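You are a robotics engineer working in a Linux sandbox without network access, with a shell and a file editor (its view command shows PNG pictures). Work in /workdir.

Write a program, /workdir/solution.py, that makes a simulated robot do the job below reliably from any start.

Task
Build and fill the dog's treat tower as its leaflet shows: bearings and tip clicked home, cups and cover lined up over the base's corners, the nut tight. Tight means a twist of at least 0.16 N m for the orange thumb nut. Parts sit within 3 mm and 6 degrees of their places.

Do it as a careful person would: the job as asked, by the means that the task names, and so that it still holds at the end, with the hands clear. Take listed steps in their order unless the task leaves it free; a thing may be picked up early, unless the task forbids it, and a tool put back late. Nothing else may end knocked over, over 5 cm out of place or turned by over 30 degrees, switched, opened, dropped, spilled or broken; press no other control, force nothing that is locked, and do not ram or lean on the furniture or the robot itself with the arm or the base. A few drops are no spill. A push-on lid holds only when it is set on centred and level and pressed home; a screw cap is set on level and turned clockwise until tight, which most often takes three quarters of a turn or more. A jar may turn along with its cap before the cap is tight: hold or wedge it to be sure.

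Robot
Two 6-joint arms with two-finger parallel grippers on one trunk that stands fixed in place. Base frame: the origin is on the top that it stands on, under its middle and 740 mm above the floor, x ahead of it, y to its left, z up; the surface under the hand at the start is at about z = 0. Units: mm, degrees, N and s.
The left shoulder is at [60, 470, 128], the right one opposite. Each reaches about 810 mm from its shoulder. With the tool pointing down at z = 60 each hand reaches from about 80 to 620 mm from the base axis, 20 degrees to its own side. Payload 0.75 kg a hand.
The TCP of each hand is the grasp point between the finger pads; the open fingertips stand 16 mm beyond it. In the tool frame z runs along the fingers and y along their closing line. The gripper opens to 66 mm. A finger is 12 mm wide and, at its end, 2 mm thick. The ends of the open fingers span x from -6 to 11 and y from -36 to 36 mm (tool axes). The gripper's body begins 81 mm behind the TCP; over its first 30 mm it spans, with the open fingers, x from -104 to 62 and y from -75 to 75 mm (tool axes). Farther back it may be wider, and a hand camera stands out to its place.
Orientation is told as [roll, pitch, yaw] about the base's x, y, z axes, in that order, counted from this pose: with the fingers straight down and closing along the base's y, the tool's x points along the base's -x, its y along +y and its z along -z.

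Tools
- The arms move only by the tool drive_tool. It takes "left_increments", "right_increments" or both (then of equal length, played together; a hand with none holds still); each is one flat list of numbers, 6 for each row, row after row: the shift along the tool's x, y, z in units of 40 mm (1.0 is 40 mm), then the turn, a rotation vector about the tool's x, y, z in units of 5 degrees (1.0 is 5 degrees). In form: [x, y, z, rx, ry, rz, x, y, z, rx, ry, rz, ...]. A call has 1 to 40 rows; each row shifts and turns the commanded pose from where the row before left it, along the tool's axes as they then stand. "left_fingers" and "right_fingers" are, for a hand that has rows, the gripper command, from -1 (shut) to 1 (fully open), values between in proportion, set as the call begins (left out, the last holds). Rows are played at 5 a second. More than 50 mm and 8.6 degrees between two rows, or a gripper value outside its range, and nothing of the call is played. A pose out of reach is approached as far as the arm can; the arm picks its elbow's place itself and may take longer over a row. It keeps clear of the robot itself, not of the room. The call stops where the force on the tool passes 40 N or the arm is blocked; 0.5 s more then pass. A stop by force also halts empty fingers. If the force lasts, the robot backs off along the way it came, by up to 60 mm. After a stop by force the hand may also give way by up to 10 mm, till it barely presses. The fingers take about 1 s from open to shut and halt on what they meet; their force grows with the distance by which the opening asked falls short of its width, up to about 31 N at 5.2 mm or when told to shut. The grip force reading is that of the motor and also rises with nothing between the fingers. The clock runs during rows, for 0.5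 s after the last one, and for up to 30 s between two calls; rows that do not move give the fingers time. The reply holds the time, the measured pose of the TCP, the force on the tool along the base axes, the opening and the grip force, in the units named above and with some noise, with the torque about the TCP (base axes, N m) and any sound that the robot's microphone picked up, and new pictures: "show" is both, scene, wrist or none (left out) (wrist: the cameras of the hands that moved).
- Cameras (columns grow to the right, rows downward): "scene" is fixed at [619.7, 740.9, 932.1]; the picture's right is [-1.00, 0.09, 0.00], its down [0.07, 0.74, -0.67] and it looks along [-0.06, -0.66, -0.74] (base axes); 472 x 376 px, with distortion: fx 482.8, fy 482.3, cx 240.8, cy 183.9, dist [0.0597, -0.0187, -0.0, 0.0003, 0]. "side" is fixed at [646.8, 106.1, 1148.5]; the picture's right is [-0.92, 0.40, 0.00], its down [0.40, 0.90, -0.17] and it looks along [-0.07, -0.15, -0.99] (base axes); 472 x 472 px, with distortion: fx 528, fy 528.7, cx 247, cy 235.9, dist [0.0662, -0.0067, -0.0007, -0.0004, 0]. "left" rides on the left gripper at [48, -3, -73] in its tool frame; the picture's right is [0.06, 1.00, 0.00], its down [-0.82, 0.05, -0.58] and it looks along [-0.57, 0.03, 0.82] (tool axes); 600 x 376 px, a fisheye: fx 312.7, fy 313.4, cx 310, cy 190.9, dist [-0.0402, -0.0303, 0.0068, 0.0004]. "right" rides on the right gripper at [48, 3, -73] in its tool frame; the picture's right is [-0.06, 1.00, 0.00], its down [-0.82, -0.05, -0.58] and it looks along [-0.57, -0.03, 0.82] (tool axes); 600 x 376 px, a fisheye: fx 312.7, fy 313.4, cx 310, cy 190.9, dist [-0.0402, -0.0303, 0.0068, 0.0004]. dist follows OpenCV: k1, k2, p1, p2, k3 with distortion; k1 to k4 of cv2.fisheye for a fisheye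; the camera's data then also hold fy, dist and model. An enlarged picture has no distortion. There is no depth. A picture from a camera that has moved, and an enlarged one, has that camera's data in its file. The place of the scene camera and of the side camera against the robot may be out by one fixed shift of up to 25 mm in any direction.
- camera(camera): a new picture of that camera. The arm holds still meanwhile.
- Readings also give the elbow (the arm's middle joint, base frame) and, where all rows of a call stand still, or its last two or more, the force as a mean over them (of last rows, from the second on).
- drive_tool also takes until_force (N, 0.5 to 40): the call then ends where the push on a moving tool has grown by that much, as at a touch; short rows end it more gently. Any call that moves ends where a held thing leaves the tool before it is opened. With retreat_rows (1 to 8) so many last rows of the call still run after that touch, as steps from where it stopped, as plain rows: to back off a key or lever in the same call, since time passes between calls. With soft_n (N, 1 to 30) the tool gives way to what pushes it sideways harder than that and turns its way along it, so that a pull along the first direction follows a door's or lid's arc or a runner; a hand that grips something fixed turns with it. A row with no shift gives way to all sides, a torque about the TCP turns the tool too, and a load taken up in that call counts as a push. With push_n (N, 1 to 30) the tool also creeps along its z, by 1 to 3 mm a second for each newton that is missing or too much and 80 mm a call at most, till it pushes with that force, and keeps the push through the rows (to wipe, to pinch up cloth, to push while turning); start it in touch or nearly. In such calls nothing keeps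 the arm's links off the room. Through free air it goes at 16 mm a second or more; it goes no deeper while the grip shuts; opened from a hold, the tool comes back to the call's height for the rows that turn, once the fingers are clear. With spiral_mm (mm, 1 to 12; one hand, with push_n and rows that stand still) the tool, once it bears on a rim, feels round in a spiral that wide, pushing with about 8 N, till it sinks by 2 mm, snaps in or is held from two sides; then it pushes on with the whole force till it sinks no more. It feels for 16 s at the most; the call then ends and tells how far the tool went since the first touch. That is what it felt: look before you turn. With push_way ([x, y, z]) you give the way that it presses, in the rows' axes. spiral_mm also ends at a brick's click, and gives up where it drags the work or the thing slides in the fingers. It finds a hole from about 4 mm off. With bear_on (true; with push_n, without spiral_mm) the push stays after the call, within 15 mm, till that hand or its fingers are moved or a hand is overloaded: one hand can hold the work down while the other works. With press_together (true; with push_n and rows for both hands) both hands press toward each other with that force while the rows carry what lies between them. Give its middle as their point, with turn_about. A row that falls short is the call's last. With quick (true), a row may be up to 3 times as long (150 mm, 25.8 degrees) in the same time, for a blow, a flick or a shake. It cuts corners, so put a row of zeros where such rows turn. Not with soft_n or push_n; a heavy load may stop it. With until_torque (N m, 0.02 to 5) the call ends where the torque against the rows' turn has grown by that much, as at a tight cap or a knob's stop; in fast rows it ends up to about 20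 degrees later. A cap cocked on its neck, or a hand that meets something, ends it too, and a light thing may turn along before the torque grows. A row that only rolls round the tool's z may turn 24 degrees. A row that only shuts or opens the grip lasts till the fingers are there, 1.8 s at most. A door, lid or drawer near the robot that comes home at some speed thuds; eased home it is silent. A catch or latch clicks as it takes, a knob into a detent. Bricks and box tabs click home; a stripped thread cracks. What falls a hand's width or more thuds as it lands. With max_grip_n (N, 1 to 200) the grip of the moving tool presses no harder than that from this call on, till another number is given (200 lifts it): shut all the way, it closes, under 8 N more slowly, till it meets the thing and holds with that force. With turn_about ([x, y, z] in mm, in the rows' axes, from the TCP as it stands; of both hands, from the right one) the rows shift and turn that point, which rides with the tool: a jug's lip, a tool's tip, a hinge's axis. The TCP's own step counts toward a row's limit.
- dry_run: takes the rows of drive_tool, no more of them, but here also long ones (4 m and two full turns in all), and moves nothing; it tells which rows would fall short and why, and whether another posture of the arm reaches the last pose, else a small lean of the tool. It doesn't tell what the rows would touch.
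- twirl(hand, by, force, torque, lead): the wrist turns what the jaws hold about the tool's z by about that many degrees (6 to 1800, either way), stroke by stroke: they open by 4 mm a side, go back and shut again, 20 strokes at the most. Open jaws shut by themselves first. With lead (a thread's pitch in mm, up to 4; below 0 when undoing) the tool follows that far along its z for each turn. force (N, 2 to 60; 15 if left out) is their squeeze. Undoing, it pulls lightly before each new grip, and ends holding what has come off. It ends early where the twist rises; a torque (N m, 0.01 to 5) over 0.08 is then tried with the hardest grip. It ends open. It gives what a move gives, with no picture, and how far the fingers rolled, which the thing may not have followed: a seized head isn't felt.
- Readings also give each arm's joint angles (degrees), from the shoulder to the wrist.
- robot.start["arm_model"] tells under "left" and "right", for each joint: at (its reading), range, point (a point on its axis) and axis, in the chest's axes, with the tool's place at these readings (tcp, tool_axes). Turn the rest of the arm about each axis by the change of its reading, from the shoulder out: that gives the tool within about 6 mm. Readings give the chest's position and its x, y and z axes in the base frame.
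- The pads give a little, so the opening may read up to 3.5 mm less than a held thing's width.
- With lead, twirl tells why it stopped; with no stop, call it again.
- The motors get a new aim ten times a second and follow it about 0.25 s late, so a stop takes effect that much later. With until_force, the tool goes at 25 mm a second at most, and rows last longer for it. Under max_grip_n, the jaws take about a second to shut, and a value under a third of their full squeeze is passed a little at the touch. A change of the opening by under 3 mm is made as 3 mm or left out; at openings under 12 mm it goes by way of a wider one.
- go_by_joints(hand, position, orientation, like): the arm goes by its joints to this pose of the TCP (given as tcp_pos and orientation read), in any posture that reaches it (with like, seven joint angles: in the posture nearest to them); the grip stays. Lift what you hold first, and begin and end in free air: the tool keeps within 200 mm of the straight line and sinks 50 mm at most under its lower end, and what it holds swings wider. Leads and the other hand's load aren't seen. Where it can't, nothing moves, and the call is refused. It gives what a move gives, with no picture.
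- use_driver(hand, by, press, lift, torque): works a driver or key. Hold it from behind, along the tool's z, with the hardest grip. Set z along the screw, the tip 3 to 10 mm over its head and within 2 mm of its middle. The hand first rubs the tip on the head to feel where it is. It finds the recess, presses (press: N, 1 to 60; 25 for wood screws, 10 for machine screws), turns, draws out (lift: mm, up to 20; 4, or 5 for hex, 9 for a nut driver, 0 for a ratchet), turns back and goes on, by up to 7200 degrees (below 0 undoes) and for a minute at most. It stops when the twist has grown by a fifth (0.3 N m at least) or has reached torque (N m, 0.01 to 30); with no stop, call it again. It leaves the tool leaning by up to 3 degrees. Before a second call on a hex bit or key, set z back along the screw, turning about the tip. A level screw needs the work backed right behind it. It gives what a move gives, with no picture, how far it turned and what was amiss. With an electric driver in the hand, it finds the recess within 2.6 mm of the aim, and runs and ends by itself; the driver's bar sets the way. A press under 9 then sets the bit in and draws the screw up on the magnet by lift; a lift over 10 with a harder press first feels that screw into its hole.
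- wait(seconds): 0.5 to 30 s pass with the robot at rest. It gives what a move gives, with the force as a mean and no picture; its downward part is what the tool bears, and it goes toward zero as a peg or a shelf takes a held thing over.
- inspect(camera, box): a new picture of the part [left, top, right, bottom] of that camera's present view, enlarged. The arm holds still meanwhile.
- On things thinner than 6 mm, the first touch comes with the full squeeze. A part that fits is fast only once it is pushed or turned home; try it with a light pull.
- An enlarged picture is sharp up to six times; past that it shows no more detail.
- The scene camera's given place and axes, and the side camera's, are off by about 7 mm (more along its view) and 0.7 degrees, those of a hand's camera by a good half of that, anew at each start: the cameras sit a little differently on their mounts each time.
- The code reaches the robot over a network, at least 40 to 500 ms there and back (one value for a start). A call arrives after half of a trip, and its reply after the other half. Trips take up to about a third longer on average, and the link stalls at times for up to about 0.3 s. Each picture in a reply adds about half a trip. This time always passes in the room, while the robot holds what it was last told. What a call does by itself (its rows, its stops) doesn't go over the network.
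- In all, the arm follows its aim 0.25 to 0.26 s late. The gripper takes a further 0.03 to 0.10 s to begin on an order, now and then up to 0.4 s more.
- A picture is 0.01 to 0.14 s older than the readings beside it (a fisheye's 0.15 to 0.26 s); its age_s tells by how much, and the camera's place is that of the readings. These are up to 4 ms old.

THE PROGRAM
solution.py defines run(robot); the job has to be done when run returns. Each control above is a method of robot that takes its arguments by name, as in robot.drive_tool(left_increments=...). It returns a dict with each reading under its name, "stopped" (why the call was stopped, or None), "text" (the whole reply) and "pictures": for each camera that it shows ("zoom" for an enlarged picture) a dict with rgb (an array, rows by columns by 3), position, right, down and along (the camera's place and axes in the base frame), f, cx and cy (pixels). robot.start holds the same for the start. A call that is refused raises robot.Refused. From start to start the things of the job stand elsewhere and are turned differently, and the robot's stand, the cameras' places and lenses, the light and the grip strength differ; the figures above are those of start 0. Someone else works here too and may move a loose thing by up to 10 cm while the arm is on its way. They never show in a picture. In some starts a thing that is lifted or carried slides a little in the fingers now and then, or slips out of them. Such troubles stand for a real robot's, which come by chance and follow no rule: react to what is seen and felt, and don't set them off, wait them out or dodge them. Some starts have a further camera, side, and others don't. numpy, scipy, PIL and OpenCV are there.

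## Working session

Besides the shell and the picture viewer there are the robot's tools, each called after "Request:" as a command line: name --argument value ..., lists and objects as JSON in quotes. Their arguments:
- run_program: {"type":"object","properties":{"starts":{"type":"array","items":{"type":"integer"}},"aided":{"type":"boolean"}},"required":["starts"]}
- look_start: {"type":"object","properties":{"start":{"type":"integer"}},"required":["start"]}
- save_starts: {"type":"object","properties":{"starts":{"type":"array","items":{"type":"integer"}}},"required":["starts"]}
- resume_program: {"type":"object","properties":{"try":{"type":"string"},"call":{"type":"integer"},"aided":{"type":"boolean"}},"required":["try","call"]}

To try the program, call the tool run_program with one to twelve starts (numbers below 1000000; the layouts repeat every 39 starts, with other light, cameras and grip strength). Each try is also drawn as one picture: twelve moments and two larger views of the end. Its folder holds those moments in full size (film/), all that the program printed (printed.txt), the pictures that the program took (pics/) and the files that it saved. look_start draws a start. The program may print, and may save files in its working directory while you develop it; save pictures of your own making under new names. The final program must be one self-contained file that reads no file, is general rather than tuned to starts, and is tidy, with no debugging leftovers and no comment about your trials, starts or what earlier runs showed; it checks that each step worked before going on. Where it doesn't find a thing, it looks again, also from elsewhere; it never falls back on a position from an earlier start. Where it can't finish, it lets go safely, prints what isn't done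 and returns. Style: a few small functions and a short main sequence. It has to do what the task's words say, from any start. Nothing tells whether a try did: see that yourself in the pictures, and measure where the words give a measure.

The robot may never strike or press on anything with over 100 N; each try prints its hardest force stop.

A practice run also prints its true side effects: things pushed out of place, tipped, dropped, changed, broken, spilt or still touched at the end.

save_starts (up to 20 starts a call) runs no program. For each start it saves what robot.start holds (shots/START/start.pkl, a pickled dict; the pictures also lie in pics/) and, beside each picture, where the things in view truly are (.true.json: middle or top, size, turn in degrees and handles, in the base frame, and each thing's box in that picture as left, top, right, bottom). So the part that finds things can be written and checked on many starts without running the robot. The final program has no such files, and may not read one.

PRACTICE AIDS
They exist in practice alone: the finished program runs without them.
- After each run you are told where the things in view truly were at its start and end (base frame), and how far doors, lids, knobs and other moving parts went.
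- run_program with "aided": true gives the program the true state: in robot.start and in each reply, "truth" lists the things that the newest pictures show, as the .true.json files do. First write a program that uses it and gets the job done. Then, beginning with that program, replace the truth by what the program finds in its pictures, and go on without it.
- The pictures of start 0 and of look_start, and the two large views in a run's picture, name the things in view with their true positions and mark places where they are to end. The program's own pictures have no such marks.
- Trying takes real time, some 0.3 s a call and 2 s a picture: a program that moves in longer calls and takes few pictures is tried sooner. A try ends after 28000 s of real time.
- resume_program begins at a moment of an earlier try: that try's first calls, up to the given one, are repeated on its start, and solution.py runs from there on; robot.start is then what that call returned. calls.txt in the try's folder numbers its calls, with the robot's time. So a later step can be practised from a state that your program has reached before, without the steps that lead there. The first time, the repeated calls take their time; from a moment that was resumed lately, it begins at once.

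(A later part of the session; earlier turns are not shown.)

Request:
run_program --starts '[4,5,22,24,30,2,3,6,7,8,9,10]'

```text
start 4: the program ran to its end; ended at 755 s after 542 calls; force stops 0; side effects: none; picture: runs/036_start4/film.png
truly, at the start (base frame, mm): cup tier middle [601.0, -170.0, 19.0], turned 90.0 degrees; liver treat middle [625.0, 195.0, 17.0], turned 90.0 degrees; liver treat middle [570.0, 255.0, 17.0], turned 140.0 degrees; liver treat middle [515.0, 315.0, 17.0], turned -170.0 degrees; cup tier middle [455.0, -315.0, 19.0], turned 90.0 degrees; spinach treat middle [570.0, 195.0, 17.0], turned 115.0 degrees; spinach treat middle [515.0, 255.0, 17.0], turned 165.0 degrees; spinach treat middle [625.0, 315.0, 17.0], turned -145.0 degrees; cup tier middle [601.0, -315.0, 19.0], turned 90.0 degrees; oat treat middle [515.0, 195.0, 17.0], turned 140.0 degrees; oat treat middle [625.0, 255.0, 17.0], turned -170.0 degrees; oat treat middle [570.0, 315.0, 17.0], turned -120.0 degrees; treat tower cover middle [455.0, -170.0, 17.0], turned 90.0 degrees; skate bearing middle [430.0, 180.0, 19.0], turned 90.0 degrees; skate bearing middle [430.0, 240.0, 19.0], turned 90.0 degrees; skate bearing middle [430.0, 300.0, 19.0], turned 90.0 degrees
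truly, at the end (base frame, mm): cup tier middle [493.0, -9.0, 31.0], turned 90.0 degrees; liver treat middle [535.0, -49.0, 36.0], turned 120.0 degrees; liver treat middle [528.0, 32.0, 32.0], turned 139.0 degrees; liver treat middle [457.0, -8.0, 32.0], turned -164.0 degrees; cup tier middle [493.0, -8.0, 53.0], turned 88.0 degrees; spinach treat middle [527.0, -50.0, 57.0], turned 98.0 degrees; spinach treat middle [527.0, 34.0, 53.0], turned -178.0 degrees; spinach treat middle [456.0, -5.0, 53.0], turned -167.0 degrees; cup tier middle [493.0, -9.0, 75.0], turned 90.0 degrees; oat treat middle [515.0, 195.0, 17.0], turned 140.0 degrees; oat treat middle [625.0, 255.0, 17.0], turned -170.0 degrees; oat treat middle [570.0, 315.0, 17.0], turned -120.0 degrees; treat tower cover middle [455.0, -170.0, 17.0], turned 90.0 degrees; skate bearing middle [505.0, -9.0, 39.0], turned 120.0 degrees; skate bearing middle [505.0, -8.0, 61.0], turned 119.0 degrees; skate bearing middle [505.0, -9.0, 83.0], turned 96.0 degrees
SUMMARY from 23:42:24, 1238 s {'go_by_joints': 24, 'drive_tool': 917, 'camera': 23, 'inspect': 234} cpu 39: STOP 13  the arm was blocked (forearm  | 18 parts, worst 0.41 | BIND  | 305 heard: pop | BIND  | TROUBLE the bearing doesn't click home in pink bearing

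start 5: the program ran to its end; ended at 1492 s after 975 calls; force stops 0; side effects: none; picture: runs/036_start5/film.png
truly, at the start (base frame, mm): cup tier middle [601.0, -170.0, 19.0], turned 90.0 degrees; liver treat middle [625.0, 195.0, 17.0], turned 90.0 degrees; liver treat middle [570.0, 255.0, 17.0], turned 140.0 degrees; liver treat middle [515.0, 315.0, 17.0], turned -170.0 degrees; cup tier middle [455.0, -315.0, 19.0], turned 90.0 degrees; spinach treat middle [570.0, 195.0, 17.0], turned 115.0 degrees; spinach treat middle [515.0, 255.0, 17.0], turned 165.0 degrees; spinach treat middle [625.0, 315.0, 17.0], turned -145.0 degrees; cup tier middle [601.0, -315.0, 19.0], turned 90.0 degrees; oat treat middle [515.0, 195.0, 17.0], turned 140.0 degrees; oat treat middle [625.0, 255.0, 17.0], turned -170.0 degrees; oat treat middle [570.0, 315.0, 17.0], turned -120.0 degrees; treat tower cover middle [455.0, -170.0, 17.0], turned 90.0 degrees; skate bearing middle [430.0, 180.0, 19.0], turned 90.0 degrees; skate bearing middle [430.0, 240.0, 19.0], turned 90.0 degrees; skate bearing middle [430.0, 300.0, 19.0], turned 90.0 degrees
truly, at the end (base frame, mm): cup tier middle [493.0, -9.0, 31.0], turned 89.0 degrees; liver treat middle [532.0, -55.0, 32.0], turned 90.0 degrees; liver treat middle [529.0, 32.0, 32.0], turned 140.0 degrees; liver treat middle [457.0, -10.0, 32.0], turned -166.0 degrees; cup tier middle [493.0, -9.0, 52.0], turned 89.0 degrees; spinach treat middle [529.0, -50.0, 53.0], turned 100.0 degrees; spinach treat middle [527.0, 33.0, 53.0], turned 178.0 degrees; spinach treat middle [456.0, -8.0, 53.0], turned -166.0 degrees; cup tier middle [493.0, -9.0, 73.0], turned 89.0 degrees; oat treat middle [532.0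, -51.0, 74.0], turned 135.0 degrees; oat treat middle [529.0, 33.0, 74.0], turned 176.0 degrees; oat treat middle [458.0, -8.0, 74.0], turned -130.0 degrees; treat tower cover middle [493.0, -10.0, 92.0], turned 91.0 degrees; skate bearing middle [505.0, -9.0, 39.0], turned 119.0 degrees; skate bearing middle [505.0, -10.0, 81.0], turned 111.0 degrees; skate bearing middle [505.0, -10.0, 60.0], turned 95.0 degrees
SUMMARY from 23:41:49, 2609 s {'go_by_joints': 64, 'drive_tool': 2105, 'camera': 30, 'inspect': 343} cpu 68: 18 parts, worst 0.29 | found [ 607.56 -135.07    9.  ] | found [414.59 221.69  13.47]

start 22: the program ran to its end; ended at 1463 s after 887 calls; force stops 0; side effects: none; picture: runs/036_start22/film.png
truly, at the start (base frame, mm): cup tier middle [551.0, -220.0, 19.0], turned 90.0 degrees; liver treat middle [575.0, 145.0, 17.0], turned 90.0 degrees; liver treat middle [520.0, 205.0, 17.0], turned 140.0 degrees; liver treat middle [465.0, 265.0, 17.0], turned -170.0 degrees; cup tier middle [405.0, -365.0, 19.0], turned 90.0 degrees; spinach treat middle [520.0, 145.0, 17.0], turned 115.0 degrees; spinach treat middle [465.0, 205.0, 17.0], turned 165.0 degrees; spinach treat middle [575.0, 265.0, 17.0], turned -145.0 degrees; cup tier middle [551.0, -365.0, 19.0], turned 90.0 degrees; oat treat middle [465.0, 145.0, 17.0], turned 140.0 degrees; oat treat middle [575.0, 205.0, 17.0], turned -170.0 degrees; oat treat middle [520.0, 265.0, 17.0], turned -120.0 degrees; treat tower cover middle [405.0, -220.0, 17.0], turned 90.0 degrees; skate bearing middle [380.0, 130.0, 19.0], turned 90.0 degrees; skate bearing middle [380.0, 190.0, 19.0], turned 90.0 degrees; skate bearing middle [380.0, 250.0, 19.0], turned 90.0 degrees
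truly, at the end (base frame, mm): cup tier middle [444.0, -59.0, 31.0], turned 90.0 degrees; liver treat middle [477.0, -99.0, 32.0], turned 67.0 degrees; liver treat middle [478.0, -19.0, 32.0], turned 143.0 degrees; liver treat middle [407.0, -60.0, 32.0], turned -164.0 degrees; cup tier middle [443.0, -60.0, 52.0], turned 90.0 degrees; spinach treat middle [478.0, -100.0, 53.0], turned 106.0 degrees; spinach treat middle [476.0, -18.0, 53.0], turned -177.0 degrees; spinach treat middle [407.0, -57.0, 53.0], turned -164.0 degrees; cup tier middle [443.0, -59.0, 73.0], turned 90.0 degrees; oat treat middle [481.0, -95.0, 74.0], turned 142.0 degrees; oat treat middle [479.0, -18.0, 74.0], turned 174.0 degrees; oat treat middle [409.0, -59.0, 74.0], turned -126.0 degrees; treat tower cover middle [444.0, -60.0, 92.0], turned 89.0 degrees; skate bearing middle [456.0, -59.0, 39.0], turned 122.0 degrees; skate bearing middle [455.0, -60.0, 60.0], turned 121.0 degrees; skate bearing middle [455.0, -59.0, 81.0], turned 111.0 degrees
SUMMARY from 23:42:05, 2608 s {'go_by_joints': 64, 'drive_tool': 2003, 'camera': 31, 'inspect': 448} cpu 59: 18 parts, worst 0.34 | found [ 559.36 -200.76    9.  ] | BIND  | BIND  | BIND

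start 24: the program ran to its end; ended at 673 s after 467 calls; force stops 0; side effects: none; picture: runs/036_start24/film.png
truly, at the start (base frame, mm): cup tier middle [601.0, -170.0, 19.0], turned 90.0 degrees; liver treat middle [625.0, 195.0, 17.0], turned 90.0 degrees; liver treat middle [570.0, 255.0, 17.0], turned 140.0 degrees; liver treat middle [515.0, 315.0, 17.0], turned -170.0 degrees; cup tier middle [455.0, -315.0, 19.0], turned 90.0 degrees; spinach treat middle [570.0, 195.0, 17.0], turned 115.0 degrees; spinach treat middle [515.0, 255.0, 17.0], turned 165.0 degrees; spinach treat middle [625.0, 315.0, 17.0], turned -145.0 degrees; cup tier middle [601.0, -315.0, 19.0], turned 90.0 degrees; oat treat middle [515.0, 195.0, 17.0], turned 140.0 degrees; oat treat middle [625.0, 255.0, 17.0], turned -170.0 degrees; oat treat middle [570.0, 315.0, 17.0], turned -120.0 degrees; treat tower cover middle [455.0, -170.0, 17.0], turned 90.0 degrees; skate bearing middle [430.0, 180.0, 19.0], turned 90.0 degrees; skate bearing middle [430.0, 240.0, 19.0], turned 90.0 degrees; skate bearing middle [430.0, 300.0, 19.0], turned 90.0 degrees
truly, at the end (base frame, mm): cup tier middle [493.0, -9.0, 31.0], turned 90.0 degrees; liver treat middle [531.0, -50.0, 36.0], turned 131.0 degrees; liver treat middle [528.0, 32.0, 32.0], turned 135.0 degrees; liver treat middle [456.0, -10.0, 32.0], turned -166.0 degrees; cup tier middle [493.0, -10.0, 55.0], turned 90.0 degrees; spinach treat middle [530.0, -49.0, 57.0], turned 90.0 degrees; spinach treat middle [528.0, 34.0, 54.0], turned 180.0 degrees; spinach treat middle [457.0, -7.0, 54.0], turned -172.0 degrees; cup tier middle [601.0, -315.0, 19.0], turned 90.0 degrees; oat treat middle [515.0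, 195.0, 17.0], turned 140.0 degrees; oat treat middle [625.0, 255.0, 17.0], turned -170.0 degrees; oat treat middle [570.0, 315.0, 17.0], turned -120.0 degrees; treat tower cover middle [455.0, -170.0, 17.0], turned 90.0 degrees; skate bearing middle [505.0, -9.0, 39.0], turned 119.0 degrees; skate bearing middle [505.0, -9.0, 62.0], turned 116.0 degrees; skate bearing middle [430.0, 300.0, 19.0], turned 90.0 degrees
SUMMARY from 23:41:49, 977 s {'go_by_joints': 24, 'drive_tool': 728, 'camera': 21, 'inspect': 163} cpu 39: 18 parts, worst 0.25 | TROUBLE the cups can't be lined up in spinach treats

start 30: the program ran to its end; ended at 389 s after 262 calls; force stops 0; side effects: none; picture: runs/036_start30/film.png
truly, at the start (base frame, mm): cup tier middle [601.0, -170.0, 19.0], turned 90.0 degrees; liver treat middle [625.0, 195.0, 17.0], turned 90.0 degrees; liver treat middle [570.0, 255.0, 17.0], turned 140.0 degrees; liver treat middle [515.0, 315.0, 17.0], turned -170.0 degrees; cup tier middle [455.0, -315.0, 19.0], turned 90.0 degrees; spinach treat middle [570.0, 195.0, 17.0], turned 115.0 degrees; spinach treat middle [515.0, 255.0, 17.0], turned 165.0 degrees; spinach treat middle [625.0, 315.0, 17.0], turned -145.0 degrees; cup tier middle [601.0, -315.0, 19.0], turned 90.0 degrees; oat treat middle [515.0, 195.0, 17.0], turned 140.0 degrees; oat treat middle [625.0, 255.0, 17.0], turned -170.0 degrees; oat treat middle [570.0, 315.0, 17.0], turned -120.0 degrees; treat tower cover middle [455.0, -170.0, 17.0], turned 90.0 degrees; skate bearing middle [430.0, 180.0, 19.0], turned 90.0 degrees; skate bearing middle [430.0, 240.0, 19.0], turned 90.0 degrees; skate bearing middle [430.0, 300.0, 19.0], turned 90.0 degrees
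truly, at the end (base frame, mm): cup tier middle [493.0, -9.0, 31.0], turned 90.0 degrees; liver treat middle [533.0, -49.0, 32.0], turned 49.0 degrees; liver treat middle [528.0, 32.0, 32.0], turned 142.0 degrees; liver treat middle [456.0, -9.0, 32.0], turned -167.0 degrees; cup tier middle [493.0, -9.0, 52.0], turned 90.0 degrees; spinach treat middle [570.0, 195.0, 17.0], turned 115.0 degrees; spinach treat middle [515.0, 255.0, 17.0], turned 165.0 degrees; spinach treat middle [625.0, 315.0, 17.0], turned -145.0 degrees; cup tier middle [601.0, -315.0, 19.0], turned 90.0 degrees; oat treat middle [515.0, 195.0, 17.0], turned 140.0 degrees; oat treat middle [625.0, 255.0, 17.0], turned -170.0 degrees; oat treat middle [570.0, 315.0, 17.0], turned -120.0 degrees; treat tower cover middle [455.0, -170.0, 17.0], turned 90.0 degrees; skate bearing middle [505.0, -9.0, 39.0], turned 129.0 degrees; skate bearing middle [430.0, 240.0, 19.0], turned 90.0 degrees; skate bearing middle [430.0, 300.0, 19.0], turned 90.0 degrees
SUMMARY from 23:42:24, 567 s {'go_by_joints': 12, 'drive_tool': 405, 'camera': 23, 'inspect': 99} cpu 24: 18 parts, worst 0.26 | TROUBLE the left hand can't reach [662.  97. 103.] in yellow bearing

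start 2: the program ran to its end; ended at 1460 s after 912 calls; force stops 0; side effects: none; picture: runs/036_start2/film.png
truly, at the start (base frame, mm): cup tier middle [601.0, -170.0, 19.0], turned 90.0 degrees; liver treat middle [625.0, 195.0, 17.0], turned 90.0 degrees; liver treat middle [570.0, 255.0, 17.0], turned 140.0 degrees; liver treat middle [515.0, 315.0, 17.0], turned -170.0 degrees; cup tier middle [455.0, -315.0, 19.0], turned 90.0 degrees; spinach treat middle [570.0, 195.0, 17.0], turned 115.0 degrees; spinach treat middle [515.0, 255.0, 17.0], turned 165.0 degrees; spinach treat middle [625.0, 315.0, 17.0], turned -145.0 degrees; cup tier middle [601.0, -315.0, 19.0], turned 90.0 degrees; oat treat middle [515.0, 195.0, 17.0], turned 140.0 degrees; oat treat middle [625.0, 255.0, 17.0], turned -170.0 degrees; oat treat middle [570.0, 315.0, 17.0], turned -120.0 degrees; treat tower cover middle [455.0, -170.0, 17.0], turned 90.0 degrees; skate bearing middle [430.0, 180.0, 19.0], turned 90.0 degrees; skate bearing middle [430.0, 240.0, 19.0], turned 90.0 degrees; skate bearing middle [430.0, 300.0, 19.0], turned 90.0 degrees
truly, at the end (base frame, mm): cup tier middle [493.0, -9.0, 31.0], turned 90.0 degrees; liver treat middle [530.0, -48.0, 32.0], turned 54.0 degrees; liver treat middle [529.0, 31.0, 32.0], turned 139.0 degrees; liver treat middle [456.0, -9.0, 32.0], turned -166.0 degrees; cup tier middle [493.0, -9.0, 52.0], turned 89.0 degrees; spinach treat middle [526.0, -50.0, 53.0], turned 98.0 degrees; spinach treat middle [529.0, 35.0, 53.0], turned -179.0 degrees; spinach treat middle [456.0, -8.0, 53.0], turned -170.0 degrees; cup tier middle [493.0, -9.0, 73.0], turned 89.0 degrees; oat treat middle [530.0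, -49.0, 73.0], turned 136.0 degrees; oat treat middle [528.0, 35.0, 74.0], turned 179.0 degrees; oat treat middle [459.0, -5.0, 74.0], turned -125.0 degrees; treat tower cover middle [493.0, -9.0, 92.0], turned 90.0 degrees; skate bearing middle [505.0, -9.0, 39.0], turned 91.0 degrees; skate bearing middle [505.0, -9.0, 60.0], turned 107.0 degrees; skate bearing middle [505.0, -9.0, 81.0], turned 99.0 degrees
SUMMARY from 23:42:06, 2549 s {'go_by_joints': 61, 'drive_tool': 1999, 'camera': 23, 'inspect': 401} cpu 62: 18 parts, worst 0.49 | BIND  | BIND

start 3: the program ran to its end; ended at 1302 s after 883 calls; force stops 0; side effects: none; picture: runs/036_start3/film.png
truly, at the start (base frame, mm): cup tier middle [601.0, -170.0, 19.0], turned 90.0 degrees; liver treat middle [625.0, 195.0, 17.0], turned 90.0 degrees; liver treat middle [570.0, 255.0, 17.0], turned 140.0 degrees; liver treat middle [515.0, 315.0, 17.0], turned -170.0 degrees; cup tier middle [455.0, -315.0, 19.0], turned 90.0 degrees; spinach treat middle [570.0, 195.0, 17.0], turned 115.0 degrees; spinach treat middle [515.0, 255.0, 17.0], turned 165.0 degrees; spinach treat middle [625.0, 315.0, 17.0], turned -145.0 degrees; cup tier middle [601.0, -315.0, 19.0], turned 90.0 degrees; oat treat middle [515.0, 195.0, 17.0], turned 140.0 degrees; oat treat middle [625.0, 255.0, 17.0], turned -170.0 degrees; oat treat middle [570.0, 315.0, 17.0], turned -120.0 degrees; treat tower cover middle [455.0, -170.0, 17.0], turned 90.0 degrees; skate bearing middle [430.0, 180.0, 19.0], turned 90.0 degrees; skate bearing middle [430.0, 240.0, 19.0], turned 90.0 degrees; skate bearing middle [430.0, 300.0, 19.0], turned 90.0 degrees
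truly, at the end (base frame, mm): cup tier middle [493.0, -10.0, 31.0], turned 89.0 degrees; liver treat middle [527.0, -53.0, 32.0], turned 69.0 degrees; liver treat middle [530.0, 30.0, 32.0], turned 139.0 degrees; liver treat middle [457.0, -10.0, 32.0], turned -163.0 degrees; cup tier middle [493.0, -10.0, 52.0], turned 90.0 degrees; spinach treat middle [530.0, -50.0, 53.0], turned 104.0 degrees; spinach treat middle [525.0, 32.0, 53.0], turned 180.0 degrees; spinach treat middle [456.0, -9.0, 53.0], turned -165.0 degrees; cup tier middle [493.0, -10.0, 73.0], turned 89.0 degrees; oat treat middle [530.0, -52.0, 74.0], turned 133.0 degrees; oat treat middle [529.0, 31.0, 74.0], turned 176.0 degrees; oat treat middle [458.0, -9.0, 74.0], turned -128.0 degrees; treat tower cover middle [493.0, -10.0, 92.0], turned 90.0 degrees; skate bearing middle [505.0, -10.0, 39.0], turned 121.0 degrees; skate bearing middle [505.0, -10.0, 60.0], turned 111.0 degrees; skate bearing middle [505.0, -10.0, 81.0], turned 95.0 degrees
SUMMARY from 23:42:24, 2281 s {'go_by_joints': 57, 'drive_tool': 1826, 'camera': 22, 'inspect': 316} cpu 61: 18 parts, worst 0.30 | BIND

start 6: the program ran to its end; ended at 1383 s after 925 calls; force stops 0; side effects: none; picture: runs/036_start6/film.png
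truly, at the start (base frame, mm): cup tier middle [601.0, -170.0, 19.0], turned 90.0 degrees; liver treat middle [625.0, 195.0, 17.0], turned 90.0 degrees; liver treat middle [570.0, 255.0, 17.0], turned 140.0 degrees; liver treat middle [515.0, 315.0, 17.0], turned -170.0 degrees; cup tier middle [455.0, -315.0, 19.0], turned 90.0 degrees; spinach treat middle [570.0, 195.0, 17.0], turned 115.0 degrees; spinach treat middle [515.0, 255.0, 17.0], turned 165.0 degrees; spinach treat middle [625.0, 315.0, 17.0], turned -145.0 degrees; cup tier middle [601.0, -315.0, 19.0], turned 90.0 degrees; oat treat middle [515.0, 195.0, 17.0], turned 140.0 degrees; oat treat middle [625.0, 255.0, 17.0], turned -170.0 degrees; oat treat middle [570.0, 315.0, 17.0], turned -120.0 degrees; treat tower cover middle [455.0, -170.0, 17.0], turned 90.0 degrees; skate bearing middle [430.0, 180.0, 19.0], turned 90.0 degrees; skate bearing middle [430.0, 240.0, 19.0], turned 90.0 degrees; skate bearing middle [430.0, 300.0, 19.0], turned 90.0 degrees
truly, at the end (base frame, mm): cup tier middle [494.0, -11.0, 31.0], turned 89.0 degrees; liver treat middle [525.0, -55.0, 32.0], turned 65.0 degrees; liver treat middle [530.0, 29.0, 32.0], turned 136.0 degrees; liver treat middle [458.0, -10.0, 32.0], turned -166.0 degrees; cup tier middle [493.0, -11.0, 52.0], turned 89.0 degrees; spinach treat middle [530.0, -51.0, 53.0], turned 97.0 degrees; spinach treat middle [527.0, 33.0, 53.0], turned -177.0 degrees; spinach treat middle [457.0, -10.0, 53.0], turned -167.0 degrees; cup tier middle [494.0, -11.0, 73.0], turned 90.0 degrees; oat treat middle [532.0, -53.0, 74.0], turned 134.0 degrees; oat treat middle [531.0, 32.0, 74.0], turned 172.0 degrees; oat treat middle [459.0, -9.0, 74.0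], turned -131.0 degrees; treat tower cover middle [494.0, -10.0, 92.0], turned 89.0 degrees; skate bearing middle [506.0, -11.0, 39.0], turned 116.0 degrees; skate bearing middle [505.0, -11.0, 60.0], turned 111.0 degrees; skate bearing middle [506.0, -11.0, 81.0], turned 97.0 degrees
SUMMARY from 23:42:05, 2399 s {'go_by_joints': 59, 'drive_tool': 1914, 'camera': 24, 'inspect': 335} cpu 64: 18 parts, worst 0.33 | BIND  | BIND  | BIND

start 7: the program ran to its end; ended at 1393 s after 893 calls; force stops 0; side effects: none; picture: runs/036_start7/film.png
truly, at the start (base frame, mm): cup tier middle [601.0, -170.0, 19.0], turned 90.0 degrees; liver treat middle [625.0, 195.0, 17.0], turned 90.0 degrees; liver treat middle [570.0, 255.0, 17.0], turned 140.0 degrees; liver treat middle [515.0, 315.0, 17.0], turned -170.0 degrees; cup tier middle [455.0, -315.0, 19.0], turned 90.0 degrees; spinach treat middle [570.0, 195.0, 17.0], turned 115.0 degrees; spinach treat middle [515.0, 255.0, 17.0], turned 165.0 degrees; spinach treat middle [625.0, 315.0, 17.0], turned -145.0 degrees; cup tier middle [601.0, -315.0, 19.0], turned 90.0 degrees; oat treat middle [515.0, 195.0, 17.0], turned 140.0 degrees; oat treat middle [625.0, 255.0, 17.0], turned -170.0 degrees; oat treat middle [570.0, 315.0, 17.0], turned -120.0 degrees; treat tower cover middle [455.0, -170.0, 17.0], turned 90.0 degrees; skate bearing middle [430.0, 180.0, 19.0], turned 90.0 degrees; skate bearing middle [430.0, 240.0, 19.0], turned 90.0 degrees; skate bearing middle [430.0, 300.0, 19.0], turned 90.0 degrees
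truly, at the end (base frame, mm): cup tier middle [494.0, -11.0, 31.0], turned 90.0 degrees; liver treat middle [526.0, -47.0, 32.0], turned 59.0 degrees; liver treat middle [529.0, 29.0, 32.0], turned 140.0 degrees; liver treat middle [458.0, -11.0, 32.0], turned -163.0 degrees; cup tier middle [493.0, -11.0, 52.0], turned 90.0 degrees; spinach treat middle [527.0, -52.0, 52.0], turned 102.0 degrees; spinach treat middle [530.0, 30.0, 53.0], turned 178.0 degrees; spinach treat middle [456.0, -12.0, 53.0], turned -165.0 degrees; cup tier middle [493.0, -11.0, 73.0], turned 89.0 degrees; oat treat middle [530.0, -53.0, 73.0], turned 131.0 degrees; oat treat middle [528.0, 30.0, 74.0], turned 178.0 degrees; oat treat middle [458.0, -11.0, 74.0], turned -128.0 degrees; treat tower cover middle [493.0, -11.0, 92.0], turned 91.0 degrees; skate bearing middle [506.0, -11.0, 39.0], turned 121.0 degrees; skate bearing middle [505.0, -11.0, 60.0], turned 113.0 degrees; skate bearing middle [505.0, -11.0, 81.0], turned 104.0 degrees
SUMMARY from 23:42:05, 2373 s {'go_by_joints': 62, 'drive_tool': 1894, 'camera': 26, 'inspect': 331} cpu 60: 18 parts, worst 0.40 | found [ 529.56 -367.04    9.  ] | STOP 384  the held thing left the tool; | SLIP pink [  33.98 -199.71   29.89] | found [ 519.7  -316.92    9.  ]

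start 8: the program ran to its end; ended at 1259 s after 858 calls; force stops 0; side effects: none; picture: runs/036_start8/film.png
truly, at the start (base frame, mm): cup tier middle [601.0, -170.0, 19.0], turned 90.0 degrees; liver treat middle [625.0, 195.0, 17.0], turned 90.0 degrees; liver treat middle [570.0, 255.0, 17.0], turned 140.0 degrees; liver treat middle [515.0, 315.0, 17.0], turned -170.0 degrees; cup tier middle [455.0, -315.0, 19.0], turned 90.0 degrees; spinach treat middle [570.0, 195.0, 17.0], turned 115.0 degrees; spinach treat middle [515.0, 255.0, 17.0], turned 165.0 degrees; spinach treat middle [625.0, 315.0, 17.0], turned -145.0 degrees; cup tier middle [601.0, -315.0, 19.0], turned 90.0 degrees; oat treat middle [515.0, 195.0, 17.0], turned 140.0 degrees; oat treat middle [625.0, 255.0, 17.0], turned -170.0 degrees; oat treat middle [570.0, 315.0, 17.0], turned -120.0 degrees; treat tower cover middle [455.0, -170.0, 17.0], turned 90.0 degrees; skate bearing middle [430.0, 180.0, 19.0], turned 90.0 degrees; skate bearing middle [430.0, 240.0, 19.0], turned 90.0 degrees; skate bearing middle [430.0, 300.0, 19.0], turned 90.0 degrees
truly, at the end (base frame, mm): cup tier middle [493.0, -9.0, 31.0], turned 90.0 degrees; liver treat middle [528.0, -50.0, 32.0], turned 52.0 degrees; liver treat middle [530.0, 32.0, 32.0], turned 133.0 degrees; liver treat middle [458.0, -9.0, 32.0], turned -168.0 degrees; cup tier middle [494.0, -9.0, 52.0], turned 88.0 degrees; spinach treat middle [531.0, -51.0, 53.0], turned 89.0 degrees; spinach treat middle [531.0, 29.0, 53.0], turned 179.0 degrees; spinach treat middle [458.0, -8.0, 53.0], turned -174.0 degrees; cup tier middle [493.0, -9.0, 73.0], turned 90.0 degrees; oat treat middle [533.0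, -51.0, 74.0], turned 134.0 degrees; oat treat middle [530.0, 32.0, 74.0], turned 171.0 degrees; oat treat middle [459.0, -9.0, 74.0], turned -131.0 degrees; treat tower cover middle [493.0, -9.0, 92.0], turned 91.0 degrees; skate bearing middle [505.0, -9.0, 39.0], turned 115.0 degrees; skate bearing middle [506.0, -9.0, 60.0], turned 108.0 degrees; skate bearing middle [505.0, -9.0, 81.0], turned 97.0 degrees
SUMMARY from 23:41:50, 2164 s {'go_by_joints': 51, 'drive_tool': 1698, 'camera': 33, 'inspect': 323} cpu 56: 18 parts, worst 0.29 | missed  | found [552.48 102.36   5.35] | missed  | found [551.73 101.46   5.29] | missed  | found [549.68 101.36   5.5 ] | missed  | found [549.83 100.21   5.24] | missed  | found [549.24 100.79   5.16] | missed  | found [549.05 100.06   4.94] | TROUBLE the tip part can't be brought to the tower in tip

start 9: the program ran to its end; ended at 1649 s after 858 calls; force stops 0; side effects: none; picture: runs/036_start9/film.png
truly, at the start (base frame, mm): cup tier middle [601.0, -170.0, 19.0], turned 90.0 degrees; liver treat middle [625.0, 195.0, 17.0], turned 90.0 degrees; liver treat middle [570.0, 255.0, 17.0], turned 140.0 degrees; liver treat middle [515.0, 315.0, 17.0], turned -170.0 degrees; cup tier middle [455.0, -315.0, 19.0], turned 90.0 degrees; spinach treat middle [570.0, 195.0, 17.0], turned 115.0 degrees; spinach treat middle [515.0, 255.0, 17.0], turned 165.0 degrees; spinach treat middle [625.0, 315.0, 17.0], turned -145.0 degrees; cup tier middle [601.0, -315.0, 19.0], turned 90.0 degrees; oat treat middle [515.0, 195.0, 17.0], turned 140.0 degrees; oat treat middle [625.0, 255.0, 17.0], turned -170.0 degrees; oat treat middle [570.0, 315.0, 17.0], turned -120.0 degrees; treat tower cover middle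 [455.0, -170.0, 17.0], turned 90.0 degrees; skate bearing middle [430.0, 180.0, 19.0], turned 90.0 degrees; skate bearing middle [430.0, 240.0, 19.0], turned 90.0 degrees; skate bearing middle [430.0, 300.0, 19.0], turned 90.0 degrees
truly, at the end (base frame, mm): cup tier middle [494.0, -9.0, 31.0], turned 89.0 degrees; liver treat middle [527.0, -52.0, 32.0], turned 53.0 degrees; liver treat middle [530.0, 31.0, 32.0], turned 137.0 degrees; liver treat middle [458.0, -8.0, 32.0], turned -163.0 degrees; cup tier middle [493.0, -9.0, 52.0], turned 88.0 degrees; spinach treat middle [528.0, -50.0, 53.0], turned 100.0 degrees; spinach treat middle [530.0, 32.0, 53.0], turned 179.0 degrees; spinach treat middle [458.0, -7.0, 53.0], turned -170.0 degrees; cup tier middle [494.0, -9.0, 73.0], turned 89.0 degrees; oat treat middle [531.0, -49.0, 74.0], turned 136.0 degrees; oat treat middle [530.0, 33.0, 74.0], turned 174.0 degrees; oat treat middle [458.0, -9.0, 74.0], turned -128.0 degrees; treat tower cover middle [494.0, -9.0, 92.0], turned 89.0 degrees; skate bearing middle [506.0, -9.0, 39.0], turned 128.0 degrees; skate bearing middle [505.0, -9.0, 60.0], turned 109.0 degrees; skate bearing middle [506.0, -9.0, 81.0], turned 101.0 degrees
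SUMMARY from 23:42:20, 2773 s {'go_by_joints': 74, 'drive_tool': 2100, 'camera': 27, 'inspect': 514} cpu 58: 18 parts, worst 0.37 | BIND

start 10: the program ran to its end; ended at 804 s after 520 calls; force stops 0; side effects: none; picture: runs/036_start10/film.png
truly, at the start (base frame, mm): cup tier middle [601.0, -170.0, 19.0], turned 90.0 degrees; liver treat middle [625.0, 195.0, 17.0], turned 90.0 degrees; liver treat middle [570.0, 255.0, 17.0], turned 140.0 degrees; liver treat middle [515.0, 315.0, 17.0], turned -170.0 degrees; cup tier middle [455.0, -315.0, 19.0], turned 90.0 degrees; spinach treat middle [570.0, 195.0, 17.0], turned 115.0 degrees; spinach treat middle [515.0, 255.0, 17.0], turned 165.0 degrees; spinach treat middle [625.0, 315.0, 17.0], turned -145.0 degrees; cup tier middle [601.0, -315.0, 19.0], turned 90.0 degrees; oat treat middle [515.0, 195.0, 17.0], turned 140.0 degrees; oat treat middle [625.0, 255.0, 17.0], turned -170.0 degrees; oat treat middle [570.0, 315.0, 17.0], turned -120.0 degrees; treat tower cover middle [455.0, -170.0, 17.0], turned 90.0 degrees; skate bearing middle [430.0, 180.0, 19.0], turned 90.0 degrees; skate bearing middle [430.0, 240.0, 19.0], turned 90.0 degrees; skate bearing middle [430.0, 300.0, 19.0], turned 90.0 degrees
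truly, at the end (base frame, mm): cup tier middle [492.0, -9.0, 31.0], turned 90.0 degrees; liver treat middle [528.0, -49.0, 36.0], turned 119.0 degrees; liver treat middle [528.0, 31.0, 32.0], turned 133.0 degrees; liver treat middle [457.0, -10.0, 32.0], turned -168.0 degrees; cup tier middle [492.0, -9.0, 53.0], turned 90.0 degrees; spinach treat middle [528.0, -50.0, 57.0], turned 94.0 degrees; spinach treat middle [526.0, 35.0, 53.0], turned 178.0 degrees; spinach treat middle [455.0, -8.0, 53.0], turned -170.0 degrees; cup tier middle [492.0, -10.0, 75.0], turned 92.0 degrees; oat treat middle [515.0, 195.0, 17.0], turned 140.0 degrees; oat treat middle [625.0, 255.0, 17.0], turned -170.0 degrees; oat treat middle [570.0, 315.0, 17.0], turned -120.0 degrees; treat tower cover middle [455.0, -170.0, 17.0], turned 90.0 degrees; skate bearing middle [504.0, -9.0, 39.0], turned 116.0 degrees; skate bearing middle [504.0, -9.0, 61.0], turned 122.0 degrees; skate bearing middle [504.0, -9.0, 83.0], turned 100.0 degrees
SUMMARY from 23:41:49, 1239 s {'go_by_joints': 25, 'drive_tool': 917, 'camera': 22, 'inspect': 229} cpu 40: 18 parts, worst 0.35 | 296 heard: pop | TROUBLE the bearing doesn't click home in pink bearing
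```

```bash
cd /workdir
for s in 4 24 10 30 2 3; do echo == $s; awk '/^# teal_bearing/{f=1} f{print; n++} n>6{exit}' runs/036_start$s/detail.txt; done
```

```text
== 4
# teal_bearing call 145
d010 sight liver 0.63 [1.3  0.52 1.62 0.   0.   0.  ]
d011 align liver [0.27 0.43] [ 0.18  0.1   0.29 -1.91  3.46  0.  ] at [ 22.82 -41.4   46.55] cams [ 0.2  0.2 -0.2] [-0.3 -0.6 -0.9]
release off [ 0.34  1.2  -1.04] w 21.7 F [ 0.1 -0.8  1.6] stops so far: 1
d012 cup liver [0.   0.31]
d013 sight liver 0.53 [ 1.69 -0.54  1.84  0.    0.    0.  ]
d014 align liver [0.85 0.36] [-0.59  1.06  0.62  1.27  0.75  0.  ] at [20.69 43.03 37.08] cams [-0.1 -0.  -0.3] [ 0.2 -0.3 -0.8]
== 24
# teal_bearing call 145
d010 sight liver 0.62 [ 0.59 -1.11  0.76  0.    0.    0.  ]
d011 align liver [0.35 0.4 ] [ 1.29 -0.13  0.64 -1.12  1.76  0.  ] at [ 24.72 -41.04  47.08] cams [ 1.1  0.4 -0.2] [ 0.5 -0.  -1.2]
release off [ 0.87  0.12 -1.43] w 21.4 F [0.3 0.3 2.3] 
d012 cup liver [0.   0.76]
d013 sight liver 0.50 [1.8  0.05 3.71 0.   0.   0.  ]
d014 align liver [0.82 0.37] [-0.77  0.3   0.45  0.8   1.01 -0.  ] at [21.57 43.32 38.77] cams [-0.6  0.1 -0.7] [ 0.7  0.1 -0.6]
== 10
# teal_bearing call 145
d010 sight liver 0.63 [0.45 0.96 2.37 0.   0.   0.  ]
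d011 align liver [0.28 0.35] [ 0.85 -0.02  0.09 -0.91  1.12  0.  ] at [ 25.61 -40.84  46.93] cams [ 0.6  0.3 -0.8] [ 0.   0.2 -1.3]
release off [ 0.78  0.41 -0.17] w 21.4 F [1.7 0.1 1.7] 
d012 cup liver [0.   0.68]
d013 sight liver 0.45 [ 1.67 -0.11  2.56  0.    0.    0.  ]
d014 align liver [0.85 0.36] [-0.89  0.8   0.26  1.15  1.43 -0.  ] at [22.9  43.68 43.71] cams [-0.4  0.  -1. ] [ 0.6  0.4 -0.9]
== 30
# teal_bearing call 144
d010 sight liver 0.51 [-0.38 -0.47  2.92  0.    0.    0.  ]
d011 align liver [0.25 0.47] [ 0.26  0.09  0.01 -0.89  6.43  0.  ] at [ 23.59 -43.05  48.82] cams [ 0.4 -0.5 -0.8] [ 0.6 -0.2 -0.8]
release off [-0.14  0.87 -3.88] w 21.1 F [-2.5  1.5  4.1] 
d012 cup liver [0. 1.]
d013 sight liver 0.32 [ 1.76 -3.21  2.44  0.    0.    0.  ]
d014 align liver [0.78 0.29] [-0.57  1.99  3.26  1.07  0.7   0.  ] at [23.47 44.02 42.15] cams [ 0.3  0.3 -1. ] [ 0.7  0.1 -0.5]
== 2
# teal_bearing call 148
d012 sight liver 0.54 [ 0.25 -0.18  1.62  0.    0.    0.  ]
d013 align liver [0.33 0.49] [ 0.27 -0.87  0.91 -1.77  6.04  0.  ] at [ 22.12 -42.95  45.36] cams [ 0.6 -1.3  0.2] [-0.   0.4 -1. ]
release off [-0.42  0.11 -1.  ] w 21.3 F [-0.8 -0.3  1. ] 
d014 cup liver [0. 1.]
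d015 sight liver 0.45 [-0.4  -0.74  2.71  0.    0.    0.  ]
d016 align liver [0.85 0.34] [-0.73  1.78  1.27  1.24  0.89 -0.  ] at [22.67 44.06 40.1 ] cams [ 0.4  0.2 -0. ] [ 0.1  0.2 -0.7]
== 3
# teal_bearing call 144
d010 sight liver 0.46 [-1.2   1.01  1.76  0.    0.    0.  ]
d011 align liver [0.3  0.51] [-0.62  0.46 -0.01 -1.05  6.07 -0.  ] at [ 23.43 -41.6   48.83] cams [-0.2 -0.4 -0.3] [-0.3  0.6 -1.2]
release off [ 0.24  0.05 -0.86] w 21.8 F [ 0.9 -0.9  2. ] 
d012 cup liver [0. 1.]
d013 sight liver 0.44 [-0.44 -1.58  1.88  0.    0.    0.  ]
d014 align liver [0.79 0.37] [-0.09  1.2   1.22  1.72  0.85  0.  ] at [21.13 44.89 45.11] cams [ 0.5 -0.2 -0.2] [-0.2  0.6 -0.9]
```

```bash
cd /workdir && tail -12 runs/036_start30/detail.txt; echo; tail -22 runs/036_start8/detail.txt | cut -c1-200
```

```text
yaws {'yaws': array([-0.21]), 'h': np.float64(11.5)}
# liver_treats call 212
d020 sight yellow 0.73 [0.74 0.31 0.68 0.   0.   0.17]
d021 align yellow [0.41 0.54] [ 0.26 -0.68 -1.5   0.01  0.04 -0.02] at [ -1.11   0.03 117.82] cams [ 0.4 -0.3 -2.2] [ 0.3 -0.6 -1.6]
peck off [-0.07 -0.7  -2.17] w 40.7 F [0.4 1.1 0.9] 
d022 align yellow [0.42 0.55] [-0.07  0.12 -0.08 -0.03  0.03 -0.01] at [ -0.03  -0.78 104.06] cams [ 0.5 -0.3 -2.1] [-0.   0.1 -1.7]
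d023 align yellow [0.46 0.43] [-0.11  0.15  0.04 -0.09  0.17  0.16] at [ 0.03  0.26 36.99] cams [-0.1 -0.4 -1.5] [-0.1  0.1 -1.4]
guess yellow [-0.03 -0.26 -3.99  0.01 -0.28  0.05]
d024 align yellow [0.28 0.54] [ 0.31  0.   -0.24 -0.39  0.22 -0.45] at [ 0.31  0.   32.76] cams [ 0.8 -0.7 -1.2] [ 0.9  0.8 -0.4]
yaws {'yaws': array([-0.27, -0.45]), 'h': np.float64(32.8)}
# yellow_tier call 257
TROUBLE the left hand can't reach [662.  97. 103.]

twist h 86.3 -30 0.25 w 27.0
twist h 86.3 -40 0.41 w 27.0
# nut call 794
d073 sight tip 1.00 [-1.42  1.76  3.68  0.    0.    0.  ]
missed off [-0.42 -0.37  0.42] w 13.8 F [-0.1  0.2  0.5] 
found {'at': array([552.48, 102.36,   5.35]), 'score': 0.8053000569343567}
d075 sight tip 1.00 [-1.83  2.16  3.79  0.    0.    0.  ]
missed off [-1.01 -1.11 -0.25] w 13.8 F [ 0.1 -0.1 -0.8] 
found {'at': array([551.73, 101.46,   5.29]), 'score': 0.8120756149291992}
d077 sight tip 1.00 [-2.1   2.16  4.12  0.    0.    0.  ]
missed off [-1.03 -0.87 -0.12] w 13.8 F [ 2.1 -0.9 -1. ] 
found {'at': array([549.68, 101.36,   5.5 ]), 'score': 0.8019223809242249}
d079 sight tip 1.00 [-0.75  0.72  3.72  0.    0.    0.  ]
missed off [-0.08 -0.23  0.48] w 13.8 F [-1.1  1.  -1.7] 
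found {'at': array([549.83, 100.21,   5.24]), 'score': 0.8212534189224243}
d081 sight tip 1.00 [-1.92  2.35  3.76  0.    0.    0.  ]
missed off [-0.28 -0.1   0.64] w 13.8 F [-1.2 -0.2 -0.6] 
found {'at': array([549.24, 100.79,   5.16]), 'score': 0.8056010007858276}
d083 sight tip 1.00 [-1.42  2.2   3.9   0.    0.    0.  ]
missed off [-0.55 -0.6  -1.1 ] w 13.8 F [-0.5 -0.5 -0.1] 
found {'at': array([549.05, 100.06,   4.94]), 'score': 0.8065553307533264}
TROUBLE the tip part can't be brought to the tower
```

```bash
cd /workdir && for s in 5 22 2 3 6 7 9; do echo == $s; awk '/^# nut/{f=1} f{print}' runs/036_start$s/detail.txt | grep -E "sight|peck|push|snap|align tip" | cut -c1-170; done; ls runs/036_start8 | tail -30
```

```text
== 5
d083 sight tip 1.00 [-0.1  -0.49  3.57  0.    0.    0.  ]
d084 align tip [0.88 0.7 ] [-1.19  0.75 -0.06 -0.08  1.23  0.  ] at [ -1.09  -1.12 121.66] cams [-0.8  0.2  0. ] [-0.1  0.2 -1. ]
peck off [ 0.32 -0.68  3.93] w 17.2 F [-4.4  4.4  7.1] 
d085 align tip [0.85 0.7 ] [ 0.02  0.23 -0.28  0.24 -0.18  0.  ] at [  0.25  -0.46 108.55] cams [-0.   0.2 -0.3] [-0.1  0.6 -0.6]
push10 off [ 0.29 -0.36  5.25] w 17.2 F [ 3.1 -3.4  6.1] 
push15 off [-0.01 -0.46  4.27] w 17.2 F [ 3.4 -4.5 13.8] 
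push20 off [ 0.01 -0.17 -0.1 ] w 17.2 F [ 4.2 -5.4 18.6] heard: snap
d086 align tip [0.99 1.  ] [ 0.22 -0.03  0.24  0.29 -0.07 -0.  ] at [  0.22  -0.03 102.24] cams [-1.2 -0.9 -0.2] [-0.5  0.5 -0.2]
== 22
d079 sight tip 1.00 [0.25 0.   2.48 0.   0.   0.  ]
d080 align tip [0.85 0.69] [ 0.33  1.42 -0.33 -0.09 -0.23 -0.  ] at [  0.12   1.62 119.61] cams [-0.3  1.8 -0.4] [ 0.6  1.4 -0.1]
peck off [ 0.39 -0.32  4.18] w 17.1 F [-2.7  2.6  7.3] 
d081 align tip [0.81 0.69] [-0.01  0.14  0.03 -0.45 -0.51  0.  ] at [  0.41  -0.31 109.14] cams [-0.2  0.3 -0.3] [0.6 1.5 0.6]
push10 off [ 0.39 -0.03  5.8 ] w 17.1 F [ 2.4 -2.6  6.8] 
push15 off [ 0.41 -0.09  4.62] w 17.1 F [ 0.  -1.4 12.6] 
push20 off [ 0.35 -0.1   2.7 ] w 17.1 F [ 4.9 -6.  19.6] 
push25 off [ 0.    0.17 -0.29] w 17.1 F [ 1.9 -2.4 19.8] heard: snap
d082 align tip [0.99 0.99] [ 0.16  0.05 -0.    0.04 -0.09 -0.  ] at [  0.16   0.05 102.  ] cams [ 0.4 -1.2 -0.7] [0.4 1.7 0.3]
== 2
d081 sight tip 1.00 [-1.67  0.53  3.77  0.    0.    0.  ]
d082 align tip [0.76 0.69] [ 0.01  0.59  0.38 -0.61  0.91  0.  ] at [ -0.58   0.95 120.9 ] cams [ 0.1  0.2 -0.1] [-0.4  1.1 -0.3]
peck off [0.02 0.04 4.81] w 17.2 F [-1.6  0.9  6.1] 
d083 align tip [0.78 0.65] [-0.02 -0.57 -0.24 -0.69 -0.89 -0.  ] at [  0.11  -0.52 109.38] cams [-0.2 -0.3 -0.2] [-0.2  1.  -0. ]
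push10 off [-0.34 -0.05  6.02] w 17.2 F [ 2.1 -1.2  6.8] 
push15 off [-0.14 -0.14  4.91] w 17.2 F [ 5.6 -5.9 13.5] 
push20 off [-0.4  -0.28  4.  ] w 17.2 F [ 6.6 -5.5 17.2] 
push25 off [-0.14 -0.11 -0.42] w 17.2 F [ 5.6 -6.8 20.9] heard: snap
d084 align tip [0.99 0.98] [ 0.2  -0.16  0.09  0.34 -0.18 -0.  ] at [  0.2   -0.16 102.09] cams [-0.1 -0.5 -0.7] [-0.2  1.  -0.3]
== 3
d077 sight tip 0.98 [ 0.21 -1.05  2.53  0.    0.    0.  ]
d078 align tip [0.76 0.68] [-0.84  0.94  0.34 -1.09  2.04 -0.  ] at [ -1.39   0.95 120.47] cams [-0.7  0.7 -0.3] [-0.9  1.7 -0.7]
peck off [-0.1  -0.53  4.61] w 17.0 F [-1.8  2.2  7.4] 
d079 align tip [0.73 0.65] [ 0.23  0.05 -0.04 -1.84 -1.46  0.  ] at [  0.14  -0.49 109.37] cams [-0.1  0.5 -0.3] [-1.   2.  -0.6]
push10 off [-0.48  0.1   6.83] w 17.0 F [ 1.5 -0.7  6. ] 
push15 off [-0.26 -0.1   5.24] w 17.0 F [ 4.9 -5.3 14.1] 
push20 off [-0.57 -0.3   3.77] w 17.0 F [ 4.9 -5.  20.7] 
push25 off [-1.14  0.04 -0.54] w 17.0 F [ 7.1 -7.5 25.4] heard: snap
d080 align tip [0.99 0.98] [ 0.17  0.15  0.52 -0.63 -2.42  0.  ] at [  0.17   0.15 102.52] cams [ 1.3 -0.3 -0.2] [-0.8  1.9  0.2]
== 6
d081 sight tip 0.98 [-1.13  0.54  4.5   0.    0.    0.  ]
d082 align tip [0.76 0.69] [-0.88  2.48 -0.1  -0.43  1.87  0.  ] at [ -2.06   2.28 120.24] cams [-0.7  2.1 -0.4] [-0.2  3.1 -0.5]
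peck off [ 0.01 -0.19  2.98] w 16.9 F [-2.2  2.8  6.6] 
d083 align tip [0.78 0.66] [ 0.09 -0.23 -0.64 -0.19 -0.1  -0.  ] at [  0.13  -0.41 107.34] cams [ 0.1 -0.2 -1. ] [-0.3  3.2 -1. ]
push10 off [ 0.02 -0.14  5.25] w 16.9 F [0.6 0.1 6.3] 
push15 off [-0.04  0.1   3.93] w 16.9 F [ 5.2 -4.7 12.9] 
push20 off [-0.16  0.32 -0.21] w 16.9 F [ 3.3 -3.6 18.3] heard: snap
d084 align tip [0.99 0.99] [ 0.03 -0.11  0.03 -0.03  0.12 -0.  ] at [  0.03  -0.11 102.03] cams [ 1.1 -0.3 -0.8] [-0.7  3.1 -0.7]
== 7
d079 sight tip 0.98 [0.7  0.96 3.98 0.   0.   0.  ]
d080 align tip [0.84 0.69] [-0.88  2.38  0.23 -0.47  0.83  0.  ] at [ -1.09   3.03 126.42] cams [-1.5  2.5 -0.4] [-1.   2.  -0.1]
peck off [0.76 0.3  3.81] w 17.0 F [-2.9  1.9  7.6] 
d081 align tip [0.82 0.67] [-0.16 -0.56  0.   -0.31 -0.46  0.  ] at [  0.61  -0.27 108.72] cams [-0.1 -0.5 -0.5] [-1.   2.4  0.2]
push10 off [-0.08  0.53  6.47] w 17.0 F [ 1.5 -2.7  6.4] 
push15 off [0.27 0.02 5.16] w 17.0 F [ 4.8 -5.2 13.9] 
push20 off [0.1  0.14 4.14] w 17.0 F [ 5.2 -4.7 17.9] 
push25 off [ 0.06  0.47 -0.25] w 17.0 F [ 5.  -5.3 21.5] heard: snap
d082 align tip [0.99 0.99] [ 0.37 -0.2   0.07  0.11 -0.25 -0.  ] at [  0.37  -0.2  102.07] cams [ 0.1 -0.6 -1.1] [-0.6  2.  -0.2]
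== 9
d075 sight tip 1.00 [-0.82  0.54  4.65  0.    0.    0.  ]
d076 align tip [0.84 0.7 ] [-0.29  1.47  0.09 -0.02  0.96 -0.  ] at [ -0.53   3.29 127.17] cams [-0.3  1.  -0.3] [ 0.1  1.1 -0.7]
peck off [ 0.33 -0.01  3.66] w 16.8 F [-2.3  2.5  8.9] 
d077 align tip [0.83 0.65] [-0.34 -0.3  -0.37 -0.43 -0.81 -0.  ] at [ -0.    -0.42 108.32] cams [-0.5 -0.1 -0.6] [-0.   1.7  0. ]
push10 off [-0.35 -0.08  6.19] w 16.8 F [ 2.7 -1.5  6.6] 
push15 off [-0.13 -0.17  4.85] w 16.8 F [ 0.2 -1.1 11.8] 
push20 off [-0.44  0.1   0.1 ] w 16.8 F [ 4.9 -6.  17.3] heard: snap
d078 align tip [0.99 0.99] [-0.02  0.2  -0.04  0.19  0.05 -0.  ] at [ -0.02   0.2  101.96] cams [ 1.8  0.2 -0.9] [-0.4  1.6  0.1]
d074_pic.jpg
d075_sight.jpg
d076_pic.jpg
d077_sight.jpg
d078_pic.jpg
d079_sight.jpg
d080_pic.jpg
d081_sight.jpg
d082_pic.jpg
d083_sight.jpg
d084_pic.jpg
detail.txt
film
film.png
log.pkl
pics
printed.txt
solution.py
state_cover.pkl
state_finding_the_parts.pkl
state_liver_treats.pkl
state_nut.pkl
state_oat_treats.pkl
state_pink_bearing.pkl
state_pink_tier.pkl
state_spinach_treats.pkl
state_teal_bearing.pkl
state_teal_tier.pkl
state_yellow_bearing.pkl
state_yellow_tier.pkl
```

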